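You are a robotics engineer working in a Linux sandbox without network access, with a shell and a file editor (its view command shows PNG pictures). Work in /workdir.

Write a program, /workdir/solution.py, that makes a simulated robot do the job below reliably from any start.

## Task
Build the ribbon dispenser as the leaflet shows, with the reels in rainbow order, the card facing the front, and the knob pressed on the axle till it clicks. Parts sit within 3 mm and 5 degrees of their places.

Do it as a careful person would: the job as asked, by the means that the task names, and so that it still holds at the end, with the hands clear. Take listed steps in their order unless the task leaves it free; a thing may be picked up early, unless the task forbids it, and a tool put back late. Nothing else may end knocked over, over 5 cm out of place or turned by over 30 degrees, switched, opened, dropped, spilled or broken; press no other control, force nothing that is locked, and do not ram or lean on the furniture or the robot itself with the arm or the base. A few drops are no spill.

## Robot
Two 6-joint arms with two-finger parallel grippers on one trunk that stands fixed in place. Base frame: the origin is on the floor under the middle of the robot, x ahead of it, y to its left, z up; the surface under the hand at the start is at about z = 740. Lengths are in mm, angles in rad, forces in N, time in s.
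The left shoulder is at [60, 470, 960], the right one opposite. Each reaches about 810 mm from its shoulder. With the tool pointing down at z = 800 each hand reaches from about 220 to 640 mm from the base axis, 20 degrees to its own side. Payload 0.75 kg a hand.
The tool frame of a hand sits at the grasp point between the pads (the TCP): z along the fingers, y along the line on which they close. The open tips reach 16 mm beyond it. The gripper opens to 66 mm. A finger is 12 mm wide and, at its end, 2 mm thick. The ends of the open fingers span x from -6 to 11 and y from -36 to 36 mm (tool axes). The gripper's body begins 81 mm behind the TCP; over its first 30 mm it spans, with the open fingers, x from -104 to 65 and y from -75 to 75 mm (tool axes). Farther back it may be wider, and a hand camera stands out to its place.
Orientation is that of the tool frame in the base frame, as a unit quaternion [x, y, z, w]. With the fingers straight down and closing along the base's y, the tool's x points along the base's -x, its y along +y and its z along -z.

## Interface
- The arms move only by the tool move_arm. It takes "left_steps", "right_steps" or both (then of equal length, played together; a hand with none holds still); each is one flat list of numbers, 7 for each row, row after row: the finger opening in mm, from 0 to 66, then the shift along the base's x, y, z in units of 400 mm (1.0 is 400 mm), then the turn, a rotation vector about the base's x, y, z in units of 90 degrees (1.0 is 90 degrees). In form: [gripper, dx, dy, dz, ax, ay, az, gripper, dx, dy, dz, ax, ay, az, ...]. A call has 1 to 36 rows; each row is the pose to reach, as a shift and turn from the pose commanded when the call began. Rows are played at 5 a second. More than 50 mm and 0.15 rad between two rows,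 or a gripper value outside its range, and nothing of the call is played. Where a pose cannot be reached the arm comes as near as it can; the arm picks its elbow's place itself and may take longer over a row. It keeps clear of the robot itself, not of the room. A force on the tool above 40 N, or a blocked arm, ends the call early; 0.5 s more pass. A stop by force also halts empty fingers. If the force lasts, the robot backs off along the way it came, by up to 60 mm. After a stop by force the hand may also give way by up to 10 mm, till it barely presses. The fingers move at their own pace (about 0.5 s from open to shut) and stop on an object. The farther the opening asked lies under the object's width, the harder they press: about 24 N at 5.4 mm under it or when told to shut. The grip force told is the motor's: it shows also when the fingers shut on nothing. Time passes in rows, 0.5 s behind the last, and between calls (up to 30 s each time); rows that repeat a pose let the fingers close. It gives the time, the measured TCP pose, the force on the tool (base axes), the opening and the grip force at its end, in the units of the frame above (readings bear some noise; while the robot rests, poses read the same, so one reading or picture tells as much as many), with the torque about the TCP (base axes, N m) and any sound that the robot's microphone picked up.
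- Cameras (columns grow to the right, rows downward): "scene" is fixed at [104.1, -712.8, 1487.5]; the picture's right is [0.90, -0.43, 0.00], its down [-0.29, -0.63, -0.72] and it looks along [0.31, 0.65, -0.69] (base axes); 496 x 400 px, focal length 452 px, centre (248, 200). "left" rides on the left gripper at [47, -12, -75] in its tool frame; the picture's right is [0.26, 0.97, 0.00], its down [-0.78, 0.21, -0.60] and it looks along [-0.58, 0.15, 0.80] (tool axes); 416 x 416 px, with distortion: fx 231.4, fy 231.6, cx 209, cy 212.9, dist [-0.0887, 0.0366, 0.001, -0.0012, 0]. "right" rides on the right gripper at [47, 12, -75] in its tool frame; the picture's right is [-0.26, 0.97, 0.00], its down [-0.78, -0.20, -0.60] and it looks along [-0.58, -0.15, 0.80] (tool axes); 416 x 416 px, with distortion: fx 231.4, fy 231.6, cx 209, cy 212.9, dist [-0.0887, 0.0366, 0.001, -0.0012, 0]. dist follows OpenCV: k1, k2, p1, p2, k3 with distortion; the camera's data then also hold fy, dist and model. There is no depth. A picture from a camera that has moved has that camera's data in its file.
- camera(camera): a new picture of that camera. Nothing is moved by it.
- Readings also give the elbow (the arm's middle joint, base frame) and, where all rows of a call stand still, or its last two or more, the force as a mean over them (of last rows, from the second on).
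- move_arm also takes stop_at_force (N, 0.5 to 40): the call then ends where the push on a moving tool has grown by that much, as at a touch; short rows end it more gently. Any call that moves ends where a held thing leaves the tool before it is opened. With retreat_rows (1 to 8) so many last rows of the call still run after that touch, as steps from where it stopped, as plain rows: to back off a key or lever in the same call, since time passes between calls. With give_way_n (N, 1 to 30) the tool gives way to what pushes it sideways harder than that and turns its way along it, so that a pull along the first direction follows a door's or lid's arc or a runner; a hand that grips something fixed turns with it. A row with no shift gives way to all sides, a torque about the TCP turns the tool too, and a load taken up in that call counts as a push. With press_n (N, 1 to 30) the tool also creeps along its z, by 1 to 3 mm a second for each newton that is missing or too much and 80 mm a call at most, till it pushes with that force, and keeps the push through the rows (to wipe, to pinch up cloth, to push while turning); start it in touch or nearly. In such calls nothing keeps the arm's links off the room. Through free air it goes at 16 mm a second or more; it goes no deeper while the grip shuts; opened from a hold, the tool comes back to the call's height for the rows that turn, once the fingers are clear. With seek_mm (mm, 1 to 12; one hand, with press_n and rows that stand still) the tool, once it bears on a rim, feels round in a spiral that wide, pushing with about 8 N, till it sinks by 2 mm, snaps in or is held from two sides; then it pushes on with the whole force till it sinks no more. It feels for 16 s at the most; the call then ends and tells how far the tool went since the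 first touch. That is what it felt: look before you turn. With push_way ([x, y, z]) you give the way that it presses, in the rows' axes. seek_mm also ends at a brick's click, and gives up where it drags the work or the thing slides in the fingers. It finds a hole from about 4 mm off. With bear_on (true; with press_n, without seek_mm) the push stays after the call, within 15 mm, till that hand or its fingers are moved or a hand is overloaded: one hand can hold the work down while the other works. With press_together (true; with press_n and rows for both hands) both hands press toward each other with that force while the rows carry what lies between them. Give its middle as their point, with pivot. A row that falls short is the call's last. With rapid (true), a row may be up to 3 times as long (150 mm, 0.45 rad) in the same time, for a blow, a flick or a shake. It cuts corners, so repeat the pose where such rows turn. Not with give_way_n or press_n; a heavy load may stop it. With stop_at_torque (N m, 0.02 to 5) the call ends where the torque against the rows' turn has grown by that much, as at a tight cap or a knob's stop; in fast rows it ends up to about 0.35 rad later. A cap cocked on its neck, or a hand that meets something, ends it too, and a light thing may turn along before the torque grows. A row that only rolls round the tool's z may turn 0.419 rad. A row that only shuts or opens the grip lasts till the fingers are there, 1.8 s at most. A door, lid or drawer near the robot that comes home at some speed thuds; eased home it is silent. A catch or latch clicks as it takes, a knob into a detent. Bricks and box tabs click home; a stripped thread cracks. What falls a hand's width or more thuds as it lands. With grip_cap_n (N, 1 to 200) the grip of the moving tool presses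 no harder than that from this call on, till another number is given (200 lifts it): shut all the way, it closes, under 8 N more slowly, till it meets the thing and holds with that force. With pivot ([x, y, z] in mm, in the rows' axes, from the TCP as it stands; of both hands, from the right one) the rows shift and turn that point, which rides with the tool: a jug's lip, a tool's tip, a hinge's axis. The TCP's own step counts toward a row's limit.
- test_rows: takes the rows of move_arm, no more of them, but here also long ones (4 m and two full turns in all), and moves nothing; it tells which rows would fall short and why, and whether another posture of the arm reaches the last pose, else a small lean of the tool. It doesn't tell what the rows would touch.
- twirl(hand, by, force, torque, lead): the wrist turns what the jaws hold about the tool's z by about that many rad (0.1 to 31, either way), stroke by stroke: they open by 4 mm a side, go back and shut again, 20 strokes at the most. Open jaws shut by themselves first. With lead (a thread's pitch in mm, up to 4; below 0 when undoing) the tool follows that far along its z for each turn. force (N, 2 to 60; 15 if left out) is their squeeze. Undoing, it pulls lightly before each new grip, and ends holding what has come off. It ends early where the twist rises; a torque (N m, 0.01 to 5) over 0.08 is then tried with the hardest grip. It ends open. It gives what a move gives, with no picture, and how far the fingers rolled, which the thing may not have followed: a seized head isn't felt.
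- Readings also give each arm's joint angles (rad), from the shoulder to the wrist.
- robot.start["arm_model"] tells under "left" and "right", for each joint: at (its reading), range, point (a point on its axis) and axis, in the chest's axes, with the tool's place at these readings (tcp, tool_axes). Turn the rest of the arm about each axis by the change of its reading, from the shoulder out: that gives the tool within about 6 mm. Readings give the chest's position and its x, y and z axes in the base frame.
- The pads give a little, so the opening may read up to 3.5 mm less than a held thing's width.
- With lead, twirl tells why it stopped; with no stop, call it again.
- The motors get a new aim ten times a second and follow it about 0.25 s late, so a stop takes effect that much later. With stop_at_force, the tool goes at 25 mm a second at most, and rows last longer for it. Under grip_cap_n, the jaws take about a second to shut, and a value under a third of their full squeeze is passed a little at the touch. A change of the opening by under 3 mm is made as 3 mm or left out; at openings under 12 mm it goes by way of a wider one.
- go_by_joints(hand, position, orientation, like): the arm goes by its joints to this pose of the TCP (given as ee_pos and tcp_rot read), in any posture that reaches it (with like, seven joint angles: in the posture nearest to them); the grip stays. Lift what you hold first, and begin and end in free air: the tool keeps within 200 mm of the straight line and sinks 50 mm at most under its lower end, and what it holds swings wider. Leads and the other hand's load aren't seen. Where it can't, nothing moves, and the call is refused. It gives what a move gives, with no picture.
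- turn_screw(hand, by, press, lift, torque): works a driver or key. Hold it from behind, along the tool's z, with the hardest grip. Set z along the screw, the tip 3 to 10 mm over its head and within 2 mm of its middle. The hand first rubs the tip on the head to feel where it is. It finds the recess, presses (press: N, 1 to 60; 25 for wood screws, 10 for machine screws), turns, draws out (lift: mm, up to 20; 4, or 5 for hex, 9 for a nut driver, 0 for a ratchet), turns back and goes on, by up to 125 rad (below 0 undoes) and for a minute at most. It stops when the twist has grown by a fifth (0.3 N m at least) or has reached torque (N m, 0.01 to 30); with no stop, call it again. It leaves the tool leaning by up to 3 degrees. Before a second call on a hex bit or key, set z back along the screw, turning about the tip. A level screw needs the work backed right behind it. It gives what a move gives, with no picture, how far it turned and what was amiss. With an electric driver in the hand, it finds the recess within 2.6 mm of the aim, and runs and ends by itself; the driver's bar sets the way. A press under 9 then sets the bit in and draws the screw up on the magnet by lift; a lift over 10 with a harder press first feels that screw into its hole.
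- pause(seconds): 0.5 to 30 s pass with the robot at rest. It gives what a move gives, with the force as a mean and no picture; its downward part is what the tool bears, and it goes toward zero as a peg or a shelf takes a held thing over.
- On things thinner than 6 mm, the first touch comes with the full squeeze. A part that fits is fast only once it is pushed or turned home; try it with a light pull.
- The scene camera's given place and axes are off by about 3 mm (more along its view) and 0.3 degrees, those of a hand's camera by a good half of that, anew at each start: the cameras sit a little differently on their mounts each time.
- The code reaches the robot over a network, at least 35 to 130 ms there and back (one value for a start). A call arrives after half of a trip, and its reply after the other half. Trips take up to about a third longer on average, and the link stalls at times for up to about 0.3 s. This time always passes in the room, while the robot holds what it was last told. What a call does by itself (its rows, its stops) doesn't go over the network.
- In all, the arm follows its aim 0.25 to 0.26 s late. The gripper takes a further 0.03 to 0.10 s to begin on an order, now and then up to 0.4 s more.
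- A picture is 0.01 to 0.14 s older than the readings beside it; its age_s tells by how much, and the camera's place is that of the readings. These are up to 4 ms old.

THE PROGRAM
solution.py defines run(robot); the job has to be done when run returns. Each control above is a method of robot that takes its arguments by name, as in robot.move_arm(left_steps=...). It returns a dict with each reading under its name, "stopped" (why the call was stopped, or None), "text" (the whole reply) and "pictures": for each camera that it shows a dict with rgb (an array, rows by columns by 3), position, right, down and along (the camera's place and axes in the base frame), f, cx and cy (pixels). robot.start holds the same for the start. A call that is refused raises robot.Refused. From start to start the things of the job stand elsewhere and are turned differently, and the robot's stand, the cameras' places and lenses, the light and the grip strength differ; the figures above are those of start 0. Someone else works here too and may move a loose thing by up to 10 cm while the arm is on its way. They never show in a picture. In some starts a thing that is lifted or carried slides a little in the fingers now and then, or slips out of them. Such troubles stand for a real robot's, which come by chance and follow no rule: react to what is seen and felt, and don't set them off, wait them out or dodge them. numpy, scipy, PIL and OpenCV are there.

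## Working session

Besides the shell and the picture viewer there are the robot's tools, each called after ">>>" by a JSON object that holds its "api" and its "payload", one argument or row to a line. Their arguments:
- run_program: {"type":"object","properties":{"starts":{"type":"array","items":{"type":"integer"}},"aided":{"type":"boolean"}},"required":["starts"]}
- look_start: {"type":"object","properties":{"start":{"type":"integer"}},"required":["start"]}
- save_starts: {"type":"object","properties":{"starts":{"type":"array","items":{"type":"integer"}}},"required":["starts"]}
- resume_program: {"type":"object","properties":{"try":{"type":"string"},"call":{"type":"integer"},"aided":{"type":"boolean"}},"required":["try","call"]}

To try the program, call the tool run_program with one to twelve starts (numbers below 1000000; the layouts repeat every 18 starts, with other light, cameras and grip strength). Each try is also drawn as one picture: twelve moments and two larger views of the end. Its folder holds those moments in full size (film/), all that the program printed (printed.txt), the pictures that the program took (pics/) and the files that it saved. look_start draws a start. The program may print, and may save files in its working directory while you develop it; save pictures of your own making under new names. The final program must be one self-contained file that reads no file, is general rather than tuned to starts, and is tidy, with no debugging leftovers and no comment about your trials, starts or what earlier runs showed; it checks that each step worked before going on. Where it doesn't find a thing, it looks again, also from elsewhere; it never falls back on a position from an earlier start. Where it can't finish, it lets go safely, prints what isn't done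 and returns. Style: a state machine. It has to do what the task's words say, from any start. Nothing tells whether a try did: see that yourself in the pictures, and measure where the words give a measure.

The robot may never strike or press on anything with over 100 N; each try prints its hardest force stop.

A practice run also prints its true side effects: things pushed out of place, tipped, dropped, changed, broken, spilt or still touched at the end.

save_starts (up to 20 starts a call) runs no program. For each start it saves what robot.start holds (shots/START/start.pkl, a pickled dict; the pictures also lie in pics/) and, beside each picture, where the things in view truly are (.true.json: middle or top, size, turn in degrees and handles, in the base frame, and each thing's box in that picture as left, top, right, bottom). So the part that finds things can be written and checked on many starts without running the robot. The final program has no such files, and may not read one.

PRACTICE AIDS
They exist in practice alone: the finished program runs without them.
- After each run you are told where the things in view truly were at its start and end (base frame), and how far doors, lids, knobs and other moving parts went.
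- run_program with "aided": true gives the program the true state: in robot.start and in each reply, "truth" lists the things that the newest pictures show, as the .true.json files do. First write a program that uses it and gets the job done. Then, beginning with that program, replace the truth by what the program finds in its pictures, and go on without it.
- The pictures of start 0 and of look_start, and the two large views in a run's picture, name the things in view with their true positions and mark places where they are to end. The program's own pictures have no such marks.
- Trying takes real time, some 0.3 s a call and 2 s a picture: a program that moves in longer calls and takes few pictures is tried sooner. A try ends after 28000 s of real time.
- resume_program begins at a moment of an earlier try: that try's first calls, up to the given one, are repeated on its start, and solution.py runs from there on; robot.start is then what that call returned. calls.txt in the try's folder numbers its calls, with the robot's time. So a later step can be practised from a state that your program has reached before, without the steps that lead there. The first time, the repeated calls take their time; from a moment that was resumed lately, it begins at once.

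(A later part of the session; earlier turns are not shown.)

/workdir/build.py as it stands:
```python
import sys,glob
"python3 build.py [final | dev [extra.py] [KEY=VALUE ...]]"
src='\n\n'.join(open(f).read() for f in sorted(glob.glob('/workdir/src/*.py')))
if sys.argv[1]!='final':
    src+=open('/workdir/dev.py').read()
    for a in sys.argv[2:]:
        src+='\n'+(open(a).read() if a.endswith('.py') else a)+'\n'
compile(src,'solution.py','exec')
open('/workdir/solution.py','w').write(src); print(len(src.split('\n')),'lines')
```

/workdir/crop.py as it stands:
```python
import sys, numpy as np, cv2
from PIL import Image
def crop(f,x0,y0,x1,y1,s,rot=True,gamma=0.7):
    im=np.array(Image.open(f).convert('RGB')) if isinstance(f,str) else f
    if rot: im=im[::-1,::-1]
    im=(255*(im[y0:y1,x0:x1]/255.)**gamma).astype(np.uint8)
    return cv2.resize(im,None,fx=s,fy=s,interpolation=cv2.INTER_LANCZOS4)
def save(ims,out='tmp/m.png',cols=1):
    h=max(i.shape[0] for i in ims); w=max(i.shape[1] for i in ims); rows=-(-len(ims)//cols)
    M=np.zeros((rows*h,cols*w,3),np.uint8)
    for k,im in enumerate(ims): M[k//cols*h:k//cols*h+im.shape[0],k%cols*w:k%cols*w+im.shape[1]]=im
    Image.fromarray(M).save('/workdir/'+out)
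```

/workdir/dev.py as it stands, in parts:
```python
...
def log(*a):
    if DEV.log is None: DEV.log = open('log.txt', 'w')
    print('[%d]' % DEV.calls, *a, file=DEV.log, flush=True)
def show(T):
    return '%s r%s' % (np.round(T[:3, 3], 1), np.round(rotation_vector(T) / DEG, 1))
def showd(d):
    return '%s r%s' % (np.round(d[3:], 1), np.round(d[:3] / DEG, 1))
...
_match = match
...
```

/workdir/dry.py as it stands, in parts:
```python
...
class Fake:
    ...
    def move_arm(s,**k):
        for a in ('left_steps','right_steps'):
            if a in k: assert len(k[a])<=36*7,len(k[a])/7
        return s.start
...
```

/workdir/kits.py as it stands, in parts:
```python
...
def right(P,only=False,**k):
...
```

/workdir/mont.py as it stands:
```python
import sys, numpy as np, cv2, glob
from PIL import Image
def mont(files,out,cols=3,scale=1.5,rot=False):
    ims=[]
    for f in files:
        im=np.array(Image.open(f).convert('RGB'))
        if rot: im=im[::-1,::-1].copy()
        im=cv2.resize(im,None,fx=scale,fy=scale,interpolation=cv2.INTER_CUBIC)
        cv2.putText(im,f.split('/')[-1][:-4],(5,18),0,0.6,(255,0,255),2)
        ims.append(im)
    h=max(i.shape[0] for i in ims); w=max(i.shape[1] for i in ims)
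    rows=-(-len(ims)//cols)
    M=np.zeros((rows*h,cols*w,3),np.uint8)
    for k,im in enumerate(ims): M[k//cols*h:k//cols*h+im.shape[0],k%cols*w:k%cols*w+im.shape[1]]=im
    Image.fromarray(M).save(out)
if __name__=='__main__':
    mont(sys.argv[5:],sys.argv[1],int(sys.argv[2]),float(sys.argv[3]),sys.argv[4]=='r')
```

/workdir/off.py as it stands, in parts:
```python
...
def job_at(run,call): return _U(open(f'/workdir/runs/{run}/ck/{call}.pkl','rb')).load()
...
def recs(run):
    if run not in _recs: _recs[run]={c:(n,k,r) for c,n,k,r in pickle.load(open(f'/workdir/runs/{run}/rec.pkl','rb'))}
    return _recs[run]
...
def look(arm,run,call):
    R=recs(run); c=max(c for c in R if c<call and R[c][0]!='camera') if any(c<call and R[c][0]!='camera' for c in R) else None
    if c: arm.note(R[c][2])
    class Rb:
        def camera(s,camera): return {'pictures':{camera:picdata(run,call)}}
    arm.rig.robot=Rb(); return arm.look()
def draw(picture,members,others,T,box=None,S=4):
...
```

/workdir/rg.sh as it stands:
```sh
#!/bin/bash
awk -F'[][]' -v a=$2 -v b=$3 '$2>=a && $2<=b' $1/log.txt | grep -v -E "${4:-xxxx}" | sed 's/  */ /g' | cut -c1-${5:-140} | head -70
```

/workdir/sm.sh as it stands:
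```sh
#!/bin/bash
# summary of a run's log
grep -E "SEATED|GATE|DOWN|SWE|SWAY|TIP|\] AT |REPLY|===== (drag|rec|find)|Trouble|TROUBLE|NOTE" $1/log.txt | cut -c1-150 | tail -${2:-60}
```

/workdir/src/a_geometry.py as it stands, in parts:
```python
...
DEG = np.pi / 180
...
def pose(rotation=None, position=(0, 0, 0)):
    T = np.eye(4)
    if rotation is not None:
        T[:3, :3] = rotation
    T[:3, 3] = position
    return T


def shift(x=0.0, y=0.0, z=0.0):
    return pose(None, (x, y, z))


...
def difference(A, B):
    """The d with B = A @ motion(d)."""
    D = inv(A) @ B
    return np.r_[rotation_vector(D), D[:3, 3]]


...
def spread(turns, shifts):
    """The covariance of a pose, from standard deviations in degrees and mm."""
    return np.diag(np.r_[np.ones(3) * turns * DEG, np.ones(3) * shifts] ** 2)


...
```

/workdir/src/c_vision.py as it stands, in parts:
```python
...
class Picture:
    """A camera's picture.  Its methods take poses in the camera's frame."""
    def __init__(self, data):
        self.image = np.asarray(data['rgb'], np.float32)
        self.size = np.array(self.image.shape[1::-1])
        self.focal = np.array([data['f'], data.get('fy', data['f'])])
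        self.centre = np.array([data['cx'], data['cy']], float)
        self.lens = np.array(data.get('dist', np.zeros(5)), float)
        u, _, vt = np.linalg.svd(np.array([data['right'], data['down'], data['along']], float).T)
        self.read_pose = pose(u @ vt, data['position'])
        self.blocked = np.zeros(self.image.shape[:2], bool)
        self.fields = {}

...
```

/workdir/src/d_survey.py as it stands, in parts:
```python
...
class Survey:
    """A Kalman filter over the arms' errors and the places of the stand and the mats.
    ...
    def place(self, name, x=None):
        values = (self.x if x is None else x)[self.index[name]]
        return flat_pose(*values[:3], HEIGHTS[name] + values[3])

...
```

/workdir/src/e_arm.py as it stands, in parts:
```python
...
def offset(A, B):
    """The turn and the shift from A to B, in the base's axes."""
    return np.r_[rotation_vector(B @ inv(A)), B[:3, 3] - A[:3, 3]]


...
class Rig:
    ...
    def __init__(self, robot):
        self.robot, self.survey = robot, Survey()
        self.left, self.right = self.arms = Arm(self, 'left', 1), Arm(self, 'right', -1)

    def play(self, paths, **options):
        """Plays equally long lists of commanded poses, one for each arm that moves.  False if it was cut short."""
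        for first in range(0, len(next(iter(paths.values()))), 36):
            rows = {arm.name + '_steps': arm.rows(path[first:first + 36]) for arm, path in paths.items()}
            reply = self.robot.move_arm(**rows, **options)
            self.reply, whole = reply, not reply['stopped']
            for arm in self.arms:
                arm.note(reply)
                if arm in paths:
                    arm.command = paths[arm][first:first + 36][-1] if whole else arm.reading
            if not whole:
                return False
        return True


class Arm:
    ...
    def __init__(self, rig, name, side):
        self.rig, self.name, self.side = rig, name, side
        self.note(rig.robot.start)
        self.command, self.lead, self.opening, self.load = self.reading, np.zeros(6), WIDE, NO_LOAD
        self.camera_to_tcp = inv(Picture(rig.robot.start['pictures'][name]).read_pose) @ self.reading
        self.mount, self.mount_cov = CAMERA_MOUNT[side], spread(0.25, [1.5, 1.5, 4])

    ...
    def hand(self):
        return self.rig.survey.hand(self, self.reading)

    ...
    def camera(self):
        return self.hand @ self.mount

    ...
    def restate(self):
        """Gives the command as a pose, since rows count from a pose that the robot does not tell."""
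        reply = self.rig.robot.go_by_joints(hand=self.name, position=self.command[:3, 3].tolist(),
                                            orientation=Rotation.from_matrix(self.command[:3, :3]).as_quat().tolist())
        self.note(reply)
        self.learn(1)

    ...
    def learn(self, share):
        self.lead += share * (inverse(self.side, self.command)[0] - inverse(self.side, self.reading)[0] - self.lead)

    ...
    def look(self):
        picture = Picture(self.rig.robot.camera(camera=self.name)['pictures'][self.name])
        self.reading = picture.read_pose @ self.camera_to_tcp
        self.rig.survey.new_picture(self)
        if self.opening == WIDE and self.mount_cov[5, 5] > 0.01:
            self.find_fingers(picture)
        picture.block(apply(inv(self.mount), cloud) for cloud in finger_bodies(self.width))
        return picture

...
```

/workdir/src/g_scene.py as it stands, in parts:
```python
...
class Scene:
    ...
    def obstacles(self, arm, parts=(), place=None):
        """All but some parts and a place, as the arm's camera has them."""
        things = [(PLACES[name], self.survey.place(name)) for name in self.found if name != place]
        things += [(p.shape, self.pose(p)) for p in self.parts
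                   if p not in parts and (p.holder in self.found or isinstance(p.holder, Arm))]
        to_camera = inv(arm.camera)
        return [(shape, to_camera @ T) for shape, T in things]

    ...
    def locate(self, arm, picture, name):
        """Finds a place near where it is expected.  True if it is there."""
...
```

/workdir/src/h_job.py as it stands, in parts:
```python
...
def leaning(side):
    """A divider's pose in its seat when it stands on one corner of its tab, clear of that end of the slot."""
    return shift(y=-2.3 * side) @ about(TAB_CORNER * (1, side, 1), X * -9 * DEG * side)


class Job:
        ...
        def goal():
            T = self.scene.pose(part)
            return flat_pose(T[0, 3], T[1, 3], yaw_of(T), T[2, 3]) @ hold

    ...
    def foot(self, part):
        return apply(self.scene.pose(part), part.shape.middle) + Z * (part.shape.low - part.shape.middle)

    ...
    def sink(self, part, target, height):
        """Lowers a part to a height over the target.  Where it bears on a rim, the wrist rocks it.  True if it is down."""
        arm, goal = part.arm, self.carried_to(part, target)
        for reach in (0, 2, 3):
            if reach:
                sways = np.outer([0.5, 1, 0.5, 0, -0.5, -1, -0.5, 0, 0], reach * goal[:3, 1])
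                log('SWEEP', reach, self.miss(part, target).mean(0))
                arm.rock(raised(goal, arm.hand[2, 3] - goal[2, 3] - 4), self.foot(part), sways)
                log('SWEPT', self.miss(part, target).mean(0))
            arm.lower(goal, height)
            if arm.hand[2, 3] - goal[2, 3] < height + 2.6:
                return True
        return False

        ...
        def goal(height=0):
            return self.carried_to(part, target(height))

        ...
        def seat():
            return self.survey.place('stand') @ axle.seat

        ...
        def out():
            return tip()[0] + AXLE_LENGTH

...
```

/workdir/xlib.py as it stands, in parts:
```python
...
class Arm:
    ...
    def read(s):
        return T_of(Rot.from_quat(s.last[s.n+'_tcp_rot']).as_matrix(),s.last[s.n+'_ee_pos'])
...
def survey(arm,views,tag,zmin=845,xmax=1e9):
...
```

>>> {"api": "resume_program", "payload": {
  "try": "023_start18",
  "call": 458
}}

```text
start 18: the program ran to its end; ended at 788 s after 246 calls; force stops 0; side effects: rb divider0 is still touched; picture: runs/024_start18/film.png
truly, at the start (base frame, mm): ribbon stand middle [409.0, -47.0, 776.0], turned 149.0 degrees; ribbon reel middle [515.0, 331.0, 772.0], turned 179.0 degrees; ribbon reel middle [419.0, 272.0, 772.0], turned 179.0 degrees; ribbon reel middle [514.0, 211.0, 772.0], turned 179.0 degrees; ribbon reel middle [420.0, 392.0, 772.0], turned 179.0 degrees; ribbon reel middle [419.0, 212.0, 772.0], turned 179.0 degrees; ribbon reel middle [514.0, 271.0, 772.0], turned 179.0 degrees; ribbon reel middle [420.0, 332.0, 772.0], turned 179.0 degrees; ribbon reel middle [515.0, 391.0, 772.0], turned 179.0 degrees; plywood divider middle [525.0, -212.0, 782.0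], turned 2.0 degrees; plywood divider middle [526.0, -250.0, 782.0], turned 2.0 degrees; plywood divider middle [528.0, -288.0, 782.0], turned 2.0 degrees; plywood divider middle [529.0, -326.0, 782.0], turned 2.0 degrees; plywood divider middle [530.0, -364.0, 782.0], turned 2.0 degrees; plywood divider middle [532.0, -402.0, 782.0], turned 2.0 degrees; axle rod middle [438.0, -329.0, 763.0], turned -178.0 degrees
truly, at the end (base frame, mm): ribbon stand middle [406.0, -2.0, 776.0], turned -168.0 degrees; ribbon reel middle [496.0, -2.0, 780.0], turned -78.0 degrees; ribbon reel middle [472.0, -10.0, 781.0], turned -78.0 degrees; ribbon reel middle [448.0, -15.0, 781.0], turned -78.0 degrees; ribbon reel middle [423.0, -19.0, 781.0], turned -78.0 degrees; ribbon reel middle [399.0, -26.0, 780.0], turned -78.0 degrees; ribbon reel middle [374.0, -29.0, 780.0], turned -78.0 degrees; ribbon reel middle [348.0, -34.0, 780.0], turned -78.0 degrees; plywood divider middle [486.0, -7.0, 818.0], turned 102.0 degrees; plywood divider middle [525.0, -250.0, 782.0], turned 2.0 degrees; plywood divider middle [527.0, -288.0, 782.0], turned 2.0 degrees; plywood divider middle [528.0, -326.0, 782.0], turned 2.0 degrees; plywood divider middle [530.0, -364.0, 782.0], turned 2.0 degrees; plywood divider middle [531.0, -402.0, 782.0], turned 2.0 degrees; plywood divider middle [533.0, -440.0, 782.0], turned 2.0 degrees; axle rod middle [438.0, -329.0, 763.0], turned -178.0 degrees
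0 (1.2 12.4 2) (-2.1 11.8 2) (-2.4 10.8 2) (-1.1 9.9 4) (-0.9 9.9 5) seen [-2.5 -2.7 10. ] tilt [ 0.1 -0.  -0.1]
1 (2.0 11.0 2) (1.7 11.0 2) (0.7 7.9 2) (0.6 6.3 2) (0.8 6.0 3) (1.0 3.9 2) seen [-0.5 -1.5  4.7] tilt [0.3 0.1 0. ]
2 (2.4 12.1 3) (3.0 9.3 2) (2.5 9.4 2) (2.3 8.1 2) (2.7 6.0 3) (1.6 4.7 2) seen [-0.  -1.4  4.6] tilt [-0.  0.  0.]
3 (1.6 12.0 3) (1.2 11.6 1) (2.2 8.7 2) (2.4 8.4 2) (2.4 8.1 3) (1.8 6.9 3) seen [ 0.4 -1.3  7.6] tilt [-0.1  0.   0. ]
-1 (-0.8 13.0 4) (-0.4 10.9 2) (-0.6 9.2 5) (-1.0 9.2 6) (-1.5 9.1 5) (-1.9 9.0 8) seen [-3.4 -2.1  9.4] tilt [0.1 0.2 0. ]
-2 (-2.1 11.3 3) (-1.4 9.6 2) (-1.4 9.2 4) (-1.6 9.2 5) (-1.9 9.1 6) (-3.5 8.9 8) seen [-4.4 -2.   9.2] tilt [0.  0.4 0. ]
0.5 (0.3 12.5 2) (0.0 12.4 3) (0.7 10.1 3) (-0.2 8.7 4) (-0.5 8.5 6) (-0.0 6.3 4) seen [-0.9 -2.8  7.1] tilt [0.1 0.4 0. ]
1.5 (2.1 12.0 2) (1.8 12.2 2) (0.2 9.6 2) (1.4 7.4 2) (2.1 6.1 3) (1.9 6.1 4) seen [ 0.3 -2.1  6.7] tilt [0. 0. 0.]
2.5 (3.9 11.1 2) (3.8 9.1 2) (1.2 9.3 3) (1.5 7.2 2) (2.1 5.8 2) (2.0 5.0 3) seen [ 0.5 -1.9  5.3] tilt [-0.2 -0.   0. ]
-0.5 (-0.3 12.9 3) (-2.0 10.4 3) (-1.7 10.0 3) (-1.8 10.1 4) (-1.8 10.1 6) seen [-3.2 -1.9  9.9] tilt [ 0.1  0.  -0.1]
1 (2.9 9.3 2) (2.7 8.8 3) (2.3 8.9 3) (2.3 8.0 4) (2.1 6.6 3) (2.1 3.9 2) seen [ 0.1 -2.   4. ] tilt [-0.1  0.1 -0. ]
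0 (0.9 12.3 3) (2.1 7.7 3) (0.2 8.7 4) (-0.2 8.7 3) (-0.4 8.6 4) (0.5 4.6 2) seen [-0.6 -2.2  5.2] tilt [0.2 0.4 0.1]
calls 704 sim 788 s, real 132 s
```

```bash
cd /workdir; ./rg.sh runs/024_start18 500 545 "xxx" 105 | sed 's/score//; s/glide right/g/; s/ r\[[^]]*\] lead/ lead/; s/ sd .*//' | head -50
```

```text
[500] g by [ 0. 0. 10.] err [ 0.2 -1.3 -4.2] lead [ 4.5 4.4 27.7] F [-6.1 -3.7
[501] g by [-0.2 1.3 24.2] err [ -1.4 -2.2 -10.3] lead [ 4.9 5.5 36.5] F [-2.7
[502] g by [-0.9 0.1 15.6] err [2.4 1.6 4.5] lead [ 1.9 3.2 31.3] F [12.9 8.3 
[503] g by [-2.4 -1.6 -4.5] err [-0.1 0.5 0.3] lead [ 2.8 3.2 32.1] F [14.7 10.
[504] g by [ 0.1 -0.5 -4.8] err [-0.9 0.6 0.6] lead [1.1 1.2 6.4] F [-0.3 1.2 3
[505] g by [ 0.9 -0.6 -5.1] err [-0.1 0.2 0.5] lead [0.8 1.3 6.2] F [ 0.7 -0.5 2.
[506] g by [ 0.1 -0.2 -5. ] err [0.1 0.1 1.5] lead [0.7 1.2 4.9] F [2.8 1.3 3.4
[507] g by [-0.1 -0.1 -6. ] err [-0.9 -0.4 0.4] lead [1.7 1.6 5.3] F [2.2 2. 3.
[509] fit STAND  0.80 n 246 moved [-0.4 -0.4 -0.2] r[0. 0. 0.]
[509] fit STAND  0.93 n 206 moved [ 0.1 0.2 -0. ] r[ 0. -0. -0.]
[509] fit DIVIDER  0.92 n 69 moved [ 0. -0.1 -0.1] r[-0.1 -0.1 0. ]
[509] fit DIVIDER  0.85 n 67 moved [-0.2 0.4 -0.6] r[0.2 0.1 0. ]
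[510] g by [ 0. -1.3 -2.6] err [-2.4 -1.3 -3.6] lead [3.5 2.8 9.3] F [-8.6 -6.
[511] g by [2.4 1.3 0. ] err [-0.6 -0.8 -2. ] lead [2.7 2.8 9.2] F [-6.2 -4.9 
[512] g by [0.6 0.8 0. ] err [-0.1 -0.3 -0. ] lead [2.6 2.7 8. ] F [-1. -1.7 
[513] g by [ 0.1 0.3 -1.1] err [-0.3 -0.2 -0.4] lead [2.8 2.9 8.5] F [-5. -3.9 
[514] g by [ 0.3 0.2 -1.1] err [-0.7 -0.6 -1.7] lead [3.3 3.3 9.9] F [-10.4 -8
[515] g by [0.7 0.6 0.2] err [-0.4 -0.2 -0.1] lead [3.2 3.1 9. ] F [-4.7 -4.4 
[516] g by [ 0.4 0.2 -1.4] err [-0.2 -0.1 0.1] lead [3.2 3.2 8.8] F [-7.5 -5.9
[517] g by [ 0.2 0.1 -1.6] err [-0.5 -0.3 -0.5] lead [3.6 3.3 9.3] F [-9.1 -6.7
[518] g by [ 0.5 0.3 -1. ] err [ 0.4 -0.2 -0.3] lead [3. 3.3 9.3] F [-5.7 -5.
[520] fit STAND  0.61 n 326 moved [ 0.4 0.2 -0. ] r[ 0. -0. 0.]
[520] fit STAND  0.92 n 217 moved [ 0.2 0.3 -0.1] r[ 0. -0. -0.]
[520] fit DIVIDER  0.81 n 61 moved [ 0.1 -0. 0.1] r[-0. 0. 0.]
[520] fit DIVIDER  0.66 n 59 moved [0. 0.1 0.2] r[ 0.1 0. -0. ]
[521] g by [ 0. 0. 10.] err [-0.5 -1.1 -6.6] lead [ 5.6 5.8 31.4] F [ 2.1 0.6 
[522] g by [ 0.5 1.1 26.6] err [-0.3 -1.1 -7.9] lead [ 4.7 5.6 36.8] F [-1.4 -
[523] g by [-2.3 -1. 13.3] err [2.5 2.4 4.6] lead [ 1.8 2.7 31.9] F [14.3 9.6 
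[524] g by [-2.5 -2.4 -4.5] err [-0.6 1.7 2.3] lead [ 3.3 1.9 31. ] F [12.3 10
[525] g by [ 0.6 -1.7 -6.8] err [-1.8 -0.1 -0.5] lead [2.3 1.1 6.6] F [-0.1 -0.3 
[526] g by [ 1.8 0.1 -4. ] err [-2.4 -0.7 -1.1] lead [3.8 1.7 7.5] F [-3.5 -2.8
[527] g by [ 2.4 0.7 -3.4] err [-2.9 -1.5 -2.9] lead [5.2 2.7 9.9] F [-10.4 -7.
[528] g by [ 2.9 1.5 -1.6] err [-0.4 0.2 0.4] lead [4.2 1.7 7.9] F [-3.8 -1.8 2
[530] fit STAND  0.73 n 257 moved [0.1 0.1 0.1] r[ 0. -0. 0.]
[530] fit STAND  0.92 n 203 moved [ 0.1 0.1 -0. ] r[ 0. -0. -0.]
[530] fit DIVIDER  0.93 n 70 moved [-0. 0.1 -0.1] r[-0. 0. 0.]
[530] fit DIVIDER  0.81 n 68 moved [-0.1 -0.3 -0. ] r[ 0. 0.1 -0. ]
[531] g by [-1. -2.1 -2.8] err [-0.1 0.1 0.6] lead [4.1 1.8 7.4] F [-3.8 -2.7 2.2]
[532] g by [ 0.1 -0.1 -3.4] err [-0.8 -0.3 -1.7] lead [4.8 2.1 9.5] F [-8.6 -6
[533] g by [ 0.8 0.3 -1.1] err [-0.3 0.1 -0.6] lead [4.6 1.9 9.2] F [-7.1 -6.3 
[534] g by [ 0.3 -0.1 -0.9] err [ 1. 0.3 -0.5] lead [3.5 1.7 9.3] F [1.5 1.3 
[535] g by [-1. -0.3 -1. ] err [1.3 0.5 0.5] lead [2.9 1.5 8.5] F [5.3 3.4 1.4
[536] g by [-1.3 -0.5 -2. ] err [ 0.8 -0.4 -0.7] lead [2.9 2.1 9.5] F [-10.8 
[537] g by [-0.8 0.4 -0.8] err [ 0.8 -0.4 0.4] lead [2.6 2.2 8.6] F [-10.7 -7.6 
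[538] g by [-0.8 0.4 -1.9] err [ 0.8 -0.4 1.6] lead [2.4 2.3 7.2] F [-10.3 -6.4 
[539] g by [-0.8 0.4 -3.1] err [ 1. -0.1 1.9] lead [1.9 2.2 6.3] F [-1.8 -0.3 2
[541] fit STAND  0.67 n 313 moved [ 0. -0.2 0.2] r[ 0. -0. 0.]
[541] fit STAND  0.93 n 216 moved [ 0.1 -0.1 0. ] r[-0. -0. -0.]
[541] fit DIVIDER  0.84 n 61 moved [0. 0.1 0.2] r[0.1 0. 0. ]
[541] fit DIVIDER  0.70 n 45 moved [-0. 0. -0.1] r[-0.2 0.1 -0. ]
```

```bash
cd /workdir; cat > t32.py <<'E'
from off import *
np.set_printoptions(precision=2)
def readT(r,n): return pose(Rotation.from_quat(r[n+'_tcp_rot']).as_matrix(),r[n+'_ee_pos'])
for run,ck in (('024_start18',458),('019_start18',451)):
  R=recs(run); job=job_at(run,ck); k=0
  for c in sorted(R):
    n,kw,r=R[c]
    if n=='camera' and c-1 in R and R[c-1][0]=='move_arm' and c>ck:
        arm=job.left if kw['camera']=='left' else job.right
        d=dict(r['pictures'][arm.name]); d['rgb']=np.zeros((4,4,3))
        T=Picture(d).read_pose@arm.camera_to_tcp; T0=readT(R[c-1][2],arm.name)
        print(c,arm.name,'pic-prev',showd(offset(T0,T)),'tool',showd(difference(T0,T)),[x for x in r if x not in('pictures','text')][:3] if k==0 else '')
        k+=1
        if k>5: break
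print(d['position'],d['right'],R[c-1][2]['right_ee_pos'],R[c-1][2]['right_tcp_rot'])
print(show(job.right.camera_to_tcp))
E
python3 t32.py
```

```text
460 right pic-prev [1.  1.9 0.3] r[-0.1  0.1 -0. ] tool [-1.4 -1.3  1. ] r[-0.1  0.1  0.1] ['stopped', 'taken']
462 left pic-prev [-0.6 -0.2  0.7] r[-0.1  0.2 -0.1] tool [-0.1 -0.2 -0.9] r[0.1 0.2 0. ] 
469 right pic-prev [1.2 2.1 0.3] r[0. 0. 0.] tool [-1.5 -1.5  1.1] r[-0.1 -0.  -0. ] 
478 right pic-prev [1.2 1.9 0.3] r[-0.1  0.1  0. ] tool [-1.4 -1.5  1. ] r[-0.1  0.1  0. ] 
487 right pic-prev [1.2 2.  0.3] r[0.  0.1 0. ] tool [-1.5 -1.5  1.1] r[-0.1 -0.   0. ] 
498 right pic-prev [1.2 2.  0.4] r[-0.1 -0.  -0.1] tool [-1.5 -1.5  1. ] r[0.  0.1 0. ] 
453 right pic-prev [1.4 2.  0.3] r[-0.1  0.  -0. ] tool [-1.9 -1.4  0.8] r[-0.   0.1  0. ] ['stopped', 'taken']
460 right pic-prev [1.  2.  0.3] r[ 0.   0.  -0.1] tool [-1.8 -1.1  0.8] r[ 0.  -0.   0.1] 
464 right pic-prev [ 1.2  1.8 -0.2] r[-0.1  0.   0. ] tool [-1.5 -1.2  1.1] r[-0.   0.1  0. ] 
476 left pic-prev [-0.3 -0.3  0.6] r[0.1 0.1 0. ] tool [-0.2 -0.3 -0.6] r[-0.   0.2  0. ] 
485 right pic-prev [1.3 2.  0.3] r[ 0.   0.1 -0.1] tool [-1.8 -1.3  0.9] r[-0.1 -0.   0.1] 
489 right pic-prev [ 1.2  1.6 -0. ] r[-0.  0.  0.] tool [-1.3 -1.2  0.9] r[-0.  0.  0.] 
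[472.5 -71.9 893.8] [-0.97  0.21  0.12] [486.1, 7.5, 856.2] [0.681, -0.675, -0.193, -0.208]
[-1.5 -5.7 90.4] r[  25.6   33.4 -100.8]
```

```bash
cd /workdir; cat > t33.py <<'E'
from off import *
def readT(r,n): return pose(Rotation.from_quat(r[n+'_tcp_rot']).as_matrix(),r[n+'_ee_pos'])
R=recs('023_start18'); M=[(c,R[c]) for c in sorted(R) if R[c][0]=='move_arm']
D=[]
for (c,(n,k,r)),(c2,(n2,k2,r2)) in zip(M,M[1:]):
    for a in('left','right'):
        if a+'_steps' in k and a+'_steps' not in k2 and all(R[x][0]=='camera' for x in range(c+1,c2)):
            d=offset(readT(r,a),readT(r2,a)); D.append((len(k[a+'_steps'])//7,norm(d[3:]),norm(d[:3])/DEG))
D=np.array(D); np.set_printoptions(precision=2); print(len(D),np.percentile(D[:,1],[50,75,90,100]),np.percentile(D[:,2],[50,75,90,100]))
print(D[D[:,1]>0.4])
print({k:v for k,v in R[1000][2].items() if k!='text'}.keys(), [c for c in R if R[c][0]=='camera'][:1], R[6][2]['text'][:200])
E
python3 t33.py
```

```text
60 [0.82 2.14 2.63 3.81] [0.16 0.23 0.31 0.64]
[[17.    1.93  0.23]
 [15.    0.58  0.  ]
 [ 4.    2.45  0.23]
 [17.    0.83  0.11]
 [15.    0.45  0.16]
 [ 4.    2.42  0.36]
 [16.    2.35  0.36]
 [15.    0.58  0.11]
 [ 4.    2.36  0.19]
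 [17.    1.37  0.23]
 [15.    0.45  0.19]
 [ 4.    2.28  0.16]
 [16.    0.82  0.14]
 [15.    0.45  0.16]
 [ 4.    1.95  0.11]
 [17.    1.64  0.19]
 [ 4.    2.09  0.3 ]
 [17.    1.41  0.16]
 [ 4.    2.29  0.23]
 [19.    1.53  0.11]
 [13.    0.86  0.2 ]
 [21.    1.14  0.15]
 [17.    0.45  0.11]
 [ 8.    0.73  0.11]
 [ 8.    0.95  0.  ]
 [ 8.    0.67  0.16]
 [ 4.    2.65  0.23]
 [20.    0.73  0.  ]
 [ 8.    1.03  0.11]
 [ 4.    3.08  0.38]
 [19.    2.76  0.44]
 [ 8.    0.95  0.08]
 [ 4.    2.83  0.25]
 [19.    2.6   0.18]
 [ 4.    2.68  0.23]
 [19.    1.79  0.26]
 [ 7.    3.81  0.47]
 [ 4.    2.32  0.23]
 [19.    2.62  0.64]
 [ 7.    0.99  0.16]
 [ 8.    0.46  0.  ]
 [ 7.    0.5   0.11]
 [ 8.    0.73  0.16]]
dict_keys(['stopped', 't', 'left_ee_pos', 'left_tcp_rot', 'left_wrist_force', 'left_ft_torque', 'left_grip_width', 'left_finger_force', 'left_joint angles', 'left_elbow', 'right_ee_pos', 'right_tcp_rot', 'right_wrist_force', 'right_ft_torque', 'right_grip_width', 'right_finger_force', 'right_joint angles', 'right_elbow', "right joints allow a turn about the tool's z of", 'chest position', 'chest axes', 'pictures', '_cmd']) [6] taken
```

```bash
cd /workdir; python3 - <<'E'
p='src/e_arm.py'; s=open(p).read()
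s=s.replace('''        self.camera_to_tcp = inv(Picture(rig.robot.start['pictures'][name]).read_pose) @ self.reading
''','')
s=s.replace('''        picture = Picture(self.rig.robot.camera(camera=self.name)['pictures'][self.name])
        self.reading = picture.read_pose @ self.camera_to_tcp
''','''        self.rig.settle()
        picture = Picture(self.rig.robot.camera(camera=self.name)['pictures'][self.name])
''')
s=s.replace('''        self.robot, self.survey = robot, Survey()
''','''        self.robot, self.survey, self.reply, self.settled = robot, Survey(), robot.start, False
''')
s=s.replace('''    def play(self, paths, **options):
''','''    settled = False  # DEVTMP

    def note(self, reply, settled=False):
        self.reply, self.settled = reply, settled
        for arm in self.arms:
            arm.note(reply)

    def settle(self):
        """Lets the soft joints come to rest, so that the readings hold for the next pictures."""
        if not self.settled:
            self.note(self.robot.pause(seconds=0.5), True)

    def play(self, paths, **options):
''')
s=s.replace('''            reply = self.robot.move_arm(**rows, **options)
            self.reply, whole = reply, not reply['stopped']
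            for arm in self.arms:
                arm.note(reply)
                if arm in paths:
                    arm.command = paths[arm][first:first + 36][-1] if whole else arm.reading
''','''            self.note(self.robot.move_arm(**rows, **options))
            whole = not self.reply['stopped']
            for arm, path in paths.items():
                arm.command = path[first:first + 36][-1] if whole else arm.reading
''')
s=s.replace("        self.note(reply)\n        self.learn(1)","        self.rig.note(reply)\n        self.learn(1)")
open(p,'w').write(s)
p='src/c_vision.py'; s=open(p).read()
s=s.replace('''        u, _, vt = np.linalg.svd(np.array([data['right'], data['down'], data['along']], float).T)
        self.read_pose = pose(u @ vt, data['position'])
''','')
open(p,'w').write(s)
p='off.py'; s=open(p).read()
s=s.replace("    arm.rig.robot=Rb(); return","    arm.rig.robot=Rb(); arm.rig.settled=True; return")
open(p,'w').write(s)
p='src/h_job.py'; s=open(p).read()
s=s.replace("for reach in (0, 2, 3):","for reach in (0, 5, 9):")
s=s.replace("arm.hand[2, 3] - goal[2, 3] - 4), self.foot(part), sways)","arm.hand[2, 3] - goal[2, 3] - 3), self.foot(part), sways)")
open(p,'w').write(s)
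E
grep -n "read_pose" src/*.py; python3 build.py dev "STOP=lambda j,s: s=='squeeze'"
```

```text
1626 lines
```

>>> {"api": "run_program", "payload": {
  "starts": [18]
}}

```text
start 18: the program ran to its end; ended at 1489 s after 1351 calls; force stops 0; side effects: none; picture: runs/025_start18/film.png
truly, at the start (base frame, mm): ribbon stand middle [409.0, -47.0, 776.0], turned 149.0 degrees; ribbon reel middle [515.0, 331.0, 772.0], turned 179.0 degrees; ribbon reel middle [419.0, 272.0, 772.0], turned 179.0 degrees; ribbon reel middle [514.0, 211.0, 772.0], turned 179.0 degrees; ribbon reel middle [420.0, 392.0, 772.0], turned 179.0 degrees; ribbon reel middle [419.0, 212.0, 772.0], turned 179.0 degrees; ribbon reel middle [514.0, 271.0, 772.0], turned 179.0 degrees; ribbon reel middle [420.0, 332.0, 772.0], turned 179.0 degrees; ribbon reel middle [515.0, 391.0, 772.0], turned 179.0 degrees; plywood divider middle [525.0, -212.0, 782.0], turned 2.0 degrees; plywood divider middle [526.0, -250.0, 782.0], turned 2.0 degrees; plywood divider middle [528.0, -288.0, 782.0], turned 2.0 degrees; plywood divider middle [529.0, -326.0, 782.0], turned 2.0 degrees; plywood divider middle [530.0, -364.0, 782.0], turned 2.0 degrees; plywood divider middle [532.0, -402.0, 782.0], turned 2.0 degrees; axle rod middle [438.0, -329.0, 763.0], turned -178.0 degrees
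truly, at the end (base frame, mm): ribbon stand middle [480.0, 89.0, 776.0], turned -102.0 degrees; ribbon reel middle [518.0, 170.0, 781.0], turned -12.0 degrees; ribbon reel middle [513.0, 145.0, 781.0], turned -12.0 degrees; ribbon reel middle [510.0, 120.0, 780.0], turned -12.0 degrees; ribbon reel middle [504.0, 96.0, 780.0], turned 168.0 degrees; ribbon reel middle [498.0, 72.0, 781.0], turned -11.0 degrees; ribbon reel middle [493.0, 48.0, 781.0], turned 169.0 degrees; ribbon reel middle [489.0, 24.0, 780.0], turned 169.0 degrees; ribbon reel middle [484.0, -1.0, 781.0], turned 167.0 degrees; plywood divider middle [516.0, 158.0, 790.0], turned 168.0 degrees; plywood divider middle [511.0, 133.0, 790.0], turned 168.0 degrees; plywood divider middle [506.0, 109.0, 790.0], turned 168.0 degrees; plywood divider middle [501.0, 84.0, 790.0], turned 168.0 degrees; plywood divider middle [496.0, 60.0, 790.0], turned 168.0 degrees; plywood divider middle [491.0, 36.0, 790.0], turned 168.0 degrees; plywood divider middle [486.0, 11.0, 790.0], turned 168.0 degrees
= self.enter(state)
  File "solution.py", line 1605, in _e
    return _enter(self, state)
  File "solution.py", line 1119, in enter
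    return state()
  File "solution.py", line 1277, in take
    self.reach_for(part, hold)
    ~~~~~~~~~~~~~~^^^^^^^^^^^^
  File "solution.py", line 1265, in reach_for
    raise Trouble(f'the {part.name} is not where it was')
sol.Trouble: the knob is not where it was

calls 1351 sim 1489 s, real 684 s
```

```bash
cd /workdir; ./sm.sh runs/025_start18 200 | grep -v -E "SEATED .* reel|TIP" | cut -c1-62 | sed 's/divider/d/; s/ reel//; s/  */ /g' | paste - - - | head -40; grep TIP runs/025_start18/log.txt | sed 's/  */ /g; s/r\[.*//' | cut -c1-100; tail -22 runs/025_start18/log.txt | grep -E "^\[" | cut -c1-140
```

```text
[54] ===== drag_stand red t=108 real 36	[123] GATE red [-0.2 0.8 19.9]	[123] DOWN red [-0.2 0.8 19.9]
[174] GATE orange [-0.3 0. 12.4]	[178] DOWN orange [ 1.1 -1.4 -0.4]	[230] GATE yellow [ 1. -0.9 10.4]
[233] DOWN yellow [0.1 1.8 1.8]	[284] GATE green [-0.5 0.4 12.7]	[288] DOWN green [ 0.7 0. -0. ]
[340] GATE teal [ 2.3 0.1 11.5]	[341] GATE teal [ 2. 0.3 10.5]	[342] GATE teal [ 0.2 -0.8 9.6]
[345] DOWN teal [0.1 0.6 0.3]	[396] GATE blue [-0.2 -0. 13. ]	[400] DOWN blue [ 0.2 -0.8 0.3]
[451] GATE purple [ 0.1 -0. 13. ]	[455] DOWN purple [-0.1 -0.1 0.2]	[506] GATE pink [ 1.1 0.1 21.1]
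[507] GATE pink [ 1.2 -0. 20.8]	[508] GATE pink [ 1.2 -0.2 20.4]	[509] GATE pink [-0.2 0.5 20.3]
[509] DOWN pink [-0.2 0.5 20.3]	[561] GATE d 1 [-2.3 -1.2 14.2]	[562] GATE d 1 [-2.1 -0. 13.3]
[563] GATE d 1 [-1. 0. 12.9]	[566] SWAY [ 0.4 -1.3 7.3]	[568] DOWN d 1 [0.5 5.3 0.9]
[575] SEATED d 1 [-0.4 -0.6 0.1] r[-0.5 0.1 -0.8]	[618] GATE d 2 [-2.6 1. 14.9]	[619] GATE d 2 [ 1.2 0.9 13.7]
[620] GATE d 2 [-0.2 -0.5 14.5]	[623] SWAY [ 0.2 -1.1 7.2]	[650] GATE d 2 [ 1.5 1.4 11.4]
[651] GATE d 2 [ 0.4 0.8 10.8]	[653] SWAY [0.8 0.4 5.1]	[656] DOWN d 2 [0.7 3.9 1.3]
[663] SEATED d 2 [-0.5 -0.4 -0.4] r[-0.5 0.3 0. ]	[708] GATE d 3 [ 1. -1.3 14.8]	[711] SWAY [-0.2 0.1 4.5]
[713] DOWN d 3 [0.3 2.6 1.9]	[720] SEATED d 3 [-0.1 -0.5 -0.1] r[ 0.2 -0.3 0.4]	[765] GATE d 4 [-0.8 1.3 12.6]
[768] SWAY [-0.1 -0.8 5.9]	[793] GATE d 4 [ 0.2 0.2 13.4]	[796] SWAY [-0.3 -0.1 5.4]
[820] GATE d 4 [-0.8 0.2 13.8]	[823] SWAY [0.4 2.1 3.2]	[847] GATE d 4 [-1.1 -0.4 13.9]
[850] SWAY [-0.5 0.2 4.7]	[852] DOWN d 4 [-0. 2.5 1.9]	[859] SEATED d 4 [ 0. -0.4 0.1] r[-0.2 0.1 0.3]
[903] GATE d 5 [ 1.1 -0.8 13.4]	[904] GATE d 5 [ 0.9 0.1 12. ]	[907] SWAY [-0.5 1. 5.3]
[938] GATE d 5 [-0.3 -0.3 12.6]	[941] SWAY [-0.3 0.9 2.6]	[943] DOWN d 5 [0.5 2.8 1.6]
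[950] SEATED d 5 [ 0. -0.4 0.2] r[-0.2 0.7 0.5]	[995] GATE d 6 [ 2.3 1.3 12. ]	[996] GATE d 6 [ 2.2 1.3 11.8]
[997] GATE d 6 [-0.4 0.3 12.1]	[1000] SWAY [0.6 1.4 3.2]	[1002] DOWN d 6 [0.2 2.6 2.2]
[1008] NOTE not seen in its seat right	[1009] NOTE not seen in its seat left	[1009] SEATED d 6 [0. 0. 0.] r[0. 0. 0.]
[1055] GATE d 7 [-1.9 0.5 13. ]	[1056] GATE d 7 [-1. 0.8 11.9]	[1059] SWAY [0.8 2.5 3.3]
[1084] GATE d 7 [ 0.1 2.4 11.7]	[1085] GATE d 7 [ 0.1 1.3 10.1]	[1087] SWAY [0.1 0.7 3.3]
[1089] DOWN d 7 [-0.1 2.2 1.3]	[1095] NOTE not seen in its seat right	[1096] SEATED d 7 [0.1 0.1 0.1] r[0.8 0.4 0.4]
[1097] ===== drag_stand axle t=1256 real 499	[1345] SEATED axle [ 0. -1.3 -0.1] r[-0. -0.4 -0.6]	 raise Trouble(f'the {part.name} is not where it was')
sol.Trouble: the knob is not where it was		
[1171] TIP [10.1 0.7 0.1]
[1172] TIP [ 7.6 -1. 0.7]
[1173] TIP [ 6.5 -0.6 -0.2]
[1179] TIP 210.46239585736055 225.43299981040636 [ 1.4 -0.5 -2.2] stand [460.1 24.1 741.3] 
[1184] TIP [6.4 4.3 4.9]
[1185] TIP [6. 3.1 3.7]
[1186] TIP [6.8 1.1 1. ]
[1192] TIP 210.8429759793977 225.6599514672943 [ 1.7 -3.7 -0.8] stand [465.3 36.7 741.3] 
[1197] TIP [10.4 -1.1 0.5]
[1198] TIP [ 9.1 -0.2 -1.4]
[1199] TIP [ 7.5 1.2 -1.5]
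[1200] TIP [ 5. -1.3 -0.1]
[1206] TIP 209.02984714797785 209.65987102863195 [-14.3 -0.6 0.1] stand [465.8 37.6 741.3] 
[1212] TIP 189.65987102863195 189.27716346724714 [-34.7 1.2 -0.5] stand [465.8 37.3 741.3] 
[1218] TIP 169.27716346724714 168.7637680667657 [-55.2 2. -1.1] stand [465.9 37.2 741.3] 
[1224] TIP 148.7637680667657 149.6601496069565 [-74.3 2.6 -1.9] stand [465.8 37.2 741.3] 
[1230] TIP 129.6601496069565 128.3885409866114 [-95.6 1.6 -1.2] stand [465.8 37.2 741.3] 
[1236] TIP 108.38854098661139 107.45958776385606 [-116.5 2.2 -0.8] stand [466. 37.3 741.3] 
[1242] TIP 87.45958776385606 86.63323278003321 [-137.4 1.9 -1.1] stand [466.1 37.1 741.3] 
[1248] TIP 66.63323278003321 67.25223850540061 [-156.7 2.6 -0.2] stand [466.1 37.1 741.3] 
[1254] TIP 47.25223850540061 46.80124710073733 [-177.2 1.9 0.2] stand [465.9 37.4 741.3] 
[1260] TIP 26.801247100737328 25.376430694606086 [-198.6 4. 0.2] stand [464.7 36.4 741.4] 
[1266] TIP 5.376430694606086 7.356281714416582 [-216.6 1.1 -1.2] stand [465.2 36.8 741.4] 
[1272] TIP -3 2.419126362161478 [-221.6 1.1 -1.3] stand [468. 40.8 741.4] 
[1278] TIP -3 1.4264574979678173 [-222.6 4.4 -1.3] stand [470.2 44.1 741.4] 
[1284] TIP -3 1.4821177399375074 [-222.5 4.4 -0.8] stand [472. 47. 741.4] 
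[1290] TIP -3 1.4299357157797488 [-222.6 4.3 -0. ] stand [474. 51. 741.4] 
[1296] TIP -3 1.4992239203884878 [-222.5 4.6 -0.6] stand [475.5 54.2 741.4] 
[1302] TIP -3 1.3851735814585595 [-222.6 3.9 -1. ] stand [476.4 58. 741.4] 
[1308] TIP -3 1.4854281776165408 [-222.5 3.1 -0.3] stand [477.3 62. 741.4] 
[1314] TIP -3 1.426903223459675 [-222.6 3.4 -0.7] stand [478.5 65.7 741.4] 
[1320] TIP -3 1.3927307103369628 [-222.6 2.9 -1. ] stand [479.7 69.4 741.4] 
[1326] TIP -3 1.3110942780239725 [-222.7 2.8 -0.6] stand [480.3 72.6 741.4] 
[1332] TIP -3 1.3518936619426825 [-222.6 1. -1. ] stand [481.5 75.9 741.4] 
[1338] TIP -3 1.178465050186361 [-222.8 2.9 -1.2] stand [482.1 79. 741.4] 
[1346] ===== choose knob t=1481 real 681
[1346] ===== take knob t=1481 real 681
[1347]   travel right [ 260. -400.  990.] margin 80 err [ 2.7  1.3 -3.6] r[-0.3  0.8  0.1]
[1349]   travel left [336.1 229.3 825.2] margin 60 err [-0.8 -1.3 -0.5] r[ 0.2  0.2 -0.6]
[1351]   fit LEFT_MAT score 0.12 n 180 moved [-13.7   3.9  -0.1] r[-0.   0.  -0.5] sd [0.6 0.7 0.5] r[0.1 0.1 0.4] 0.26s
[1351] Traceback (most recent call last):
```

```bash
cd /workdir; for r in "768 771" "796 799" "823 825" "907 910" "1059 1062"; do ./rg.sh runs/025_start18 $r "fit|SWAY" 125 | sed 's/glide right/g/; s/ r\[[^]]*\] lead/ lead/; s/ w .*//' | grep -v "by . 0. 0. 10" ; done; python3 mont.py tmp/m.png 3 0.5 n runs/025_start18/ov/1351* runs/025_start18/ov/1008*DIV* runs/025_start18/ov/1009*DIV* runs/025_start18/ov/1179*AXLE* runs/025_start18/ov/1345*AXLE*
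```

```text
[768] g by [-1.1 -0.8 -4.2] err [0.1 0.4 1.1] lead [0.7 2. 4.9] F [2.3 2.8 3.9]
[769] g by [-1. -4.6 -2.2] err [-0. 2.1 -0.2] lead [1. 0.2 5.6] F [-4.7 -3.9 1.5]
[770] g by [ 0. -2.1 -1.8] err [-0.7 2. 1.8] lead [ 1.7 -0.6 3.6] F [-4.6 -3.1 2.2]
[771] g by [ 0.7 -2. -3.6] err [-0.5 1.4 3.4] lead [ 1.9 -0.9 1.3] F [-4.1 -4.2 3.2]
[796] g by [ 0.2 0.1 -4.2] err [ 0.3 -0.1 0.7] lead [1.8 1.2 4.7] F [2.1 2.8 4.4]
[797] g by [-1.1 -4.1 -2. ] err [-0. 2. -0.2] lead [ 1.9 -0.6 5.2] F [1. 2.9 3. ]
[798] g by [ 0. -2. -3.3] err [-0.1 1.1 3. ] lead [ 2.1 -0.7 2.1] F [-4.8 -4.4 3. ]
[823] g by [ 0.5 0.6 -2.8] err [-0.6 -1.6 -1.4] lead [1.7 2.6 6.2] F [-2.3 -3.6 2.3]
[824] g by [-0.3 -2.6 -1.8] err [0.1 2.5 1. ] lead [ 1.4 -0.5 4.3] F [2. 4.2 3. ]
[825] g by [-0.1 -2.5 -2.6] err [-0.2 2.3 2.5] lead [ 1.7 -1.3 2.3] F [0.9 3.1 3.2]
[907] g by [-0. 0.9 -3. ] err [ 0.1 -1. 0.8] lead [2. 2.7 5.8] F [0.4 0.3 3.9]
[908] g by [-1. -3.2 -1.8] err [-0. 2.4 -0.5] lead [2. 0.1 6.6] F [-4.1 -4.8 0.9]
[909] g by [ 0. -2.4 -3.3] err [-0.1 2.3 3. ] lead [ 2.3 -0.8 3.3] F [-5. -5.4 1.7]
[1059] g by [ 0.8 1.7 -0.3] err [-1. -1.9 -1. ] lead [0.2 5. 7.4] F [-3.5 -7.1 2.4]
[1060] g by [ 0.2 -2.3 -1.3] err [0.2 2.3 0.9] lead [-0.5 2. 5.7] F [-3.4 -6. 1.5]
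[1061] g by [-0.2 -2.3 -3.2] err [0.1 2.3 3.2] lead [-0.4 1.1 3. ] F [0.9 1.1 3.4]
```

View /workdir/tmp/m.png

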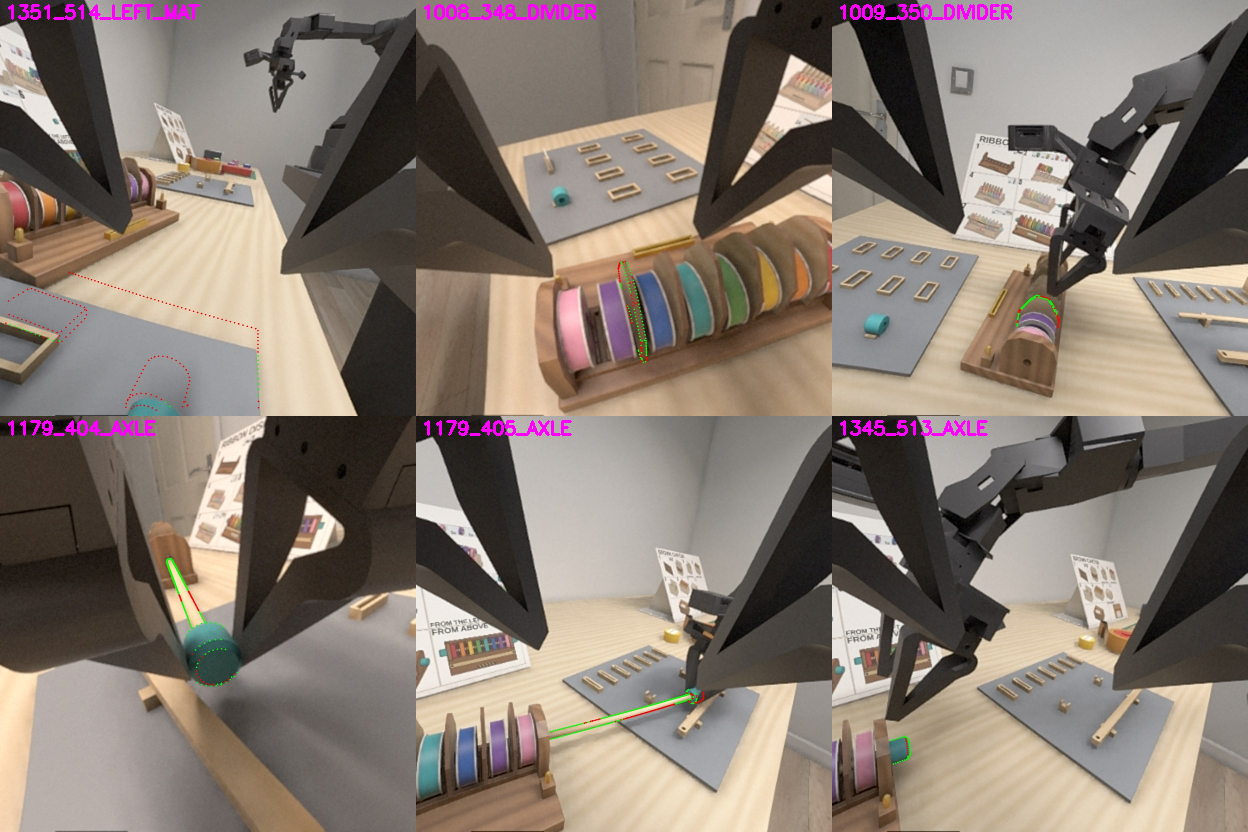

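```bash
cd /workdir; cat > t34.py <<'E'
from off import *
import re
run='025_start18'; R=recs(run)
L=open(f'runs/{run}/log.txt').read()
for m in list(re.finditer(r'\[(\d+)\] SEATED (\w+ \w+)',L))[5:]:
    c=int(m[1]); ck=min(int(f[:-4]) for f in os.listdir(f'runs/{run}/ck') if int(f[:-4])>=c)
    job=job_at(run,ck); part=[p for p in job.scene.parts if p.name==m[2]][0]; out=[]
    for cc in (c-1,c):
        arm=job.left if R[cc][1]['camera']=='left' else job.right
        pic=look(arm,run,cc); job.scene.locate(arm,pic,'stand'); S=job.survey.place('stand'); ob=job.scene.obstacles(arm,[part])
        row=[]
        for H in (np.eye(4),shift(z=8),leaning(1),leaning(-1)):
            prior=inv(arm.camera)@S@part.seat@H
            f=_match(pic,[(part.shape,np.eye(4))],ob,prior,spread(2,1.5),12); d=difference(prior,f.pose)
            row.append('%.2f/%.0f/%.0f'%(f.score,norm(d[3:]),norm(d[:3])/DEG))
        out.append(arm.name[0]+' n%d '%f.count+' '.join(row))
    print(m[2],' | '.join(out))
E
OMP_NUM_THREADS=1 python3 t34.py
```

```text
Traceback (most recent call last):
  File "/workdir/t34.py", line 14, in <module>
    f=_match(pic,[(part.shape,np.eye(4))],ob,prior,spread(2,1.5),12); d=difference(prior,f.pose)
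      ^^^^^^
NameError: name '_match' is not defined. Did you mean: 'match'?
```

```bash
cd /workdir; sed -i 's/^from off import \*/from off import *\nfrom off import _match/' t34.py; OMP_NUM_THREADS=1 python3 t34.py
```

```text
blue reel l n59 0.85/1/0 0.72/1/0 0.85/2/0 0.85/2/0 | r n97 0.91/1/2 0.86/6/2 0.90/2/1 0.88/3/1
purple reel l n60 0.83/1/0 0.73/4/0 0.84/1/0 0.81/2/0 | r n47 0.77/1/1 0.72/1/0 0.85/1/2 0.77/2/2
pink reel l n18 0.83/1/1 0.69/2/2 0.92/1/0 0.94/2/1 | r n14 1.00/1/1 0.66/4/2 0.89/1/1 0.90/3/1
divider 1 r n113 0.72/0/0 0.60/6/5 0.69/1/1 0.53/1/1 | l n35 0.88/1/1 0.66/1/1 0.80/3/3 0.77/3/3
divider 2 r n109 0.82/1/1 0.60/5/5 0.76/1/1 0.60/1/1 | l n46 0.81/1/0 0.85/2/2 0.69/2/1 0.81/3/2
divider 3 r n118 0.77/0/0 0.67/2/1 0.71/0/1 0.62/1/1 | l n44 0.73/1/1 0.66/1/2 0.68/3/0 0.49/3/1
divider 4 r n108 0.72/1/1 0.63/1/1 0.64/1/1 0.60/1/2 | l n40 0.80/0/1 0.63/4/3 0.68/3/2 0.73/3/4
divider 5 r n112 0.75/1/0 0.61/1/1 0.65/1/1 0.63/5/4 | l n41 0.86/0/1 0.74/3/2 0.73/3/5 0.70/3/1
divider 6 r n104 0.66/1/1 0.63/1/1 0.62/1/2 0.66/2/2 | l n46 0.61/0/0 0.56/1/2 0.45/2/1 0.62/7/2
divider 7 r n103 0.62/1/2 0.62/3/1 0.56/4/2 0.61/2/3 | l n35 0.79/0/1 0.68/4/1 0.77/4/5 0.58/2/2
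```

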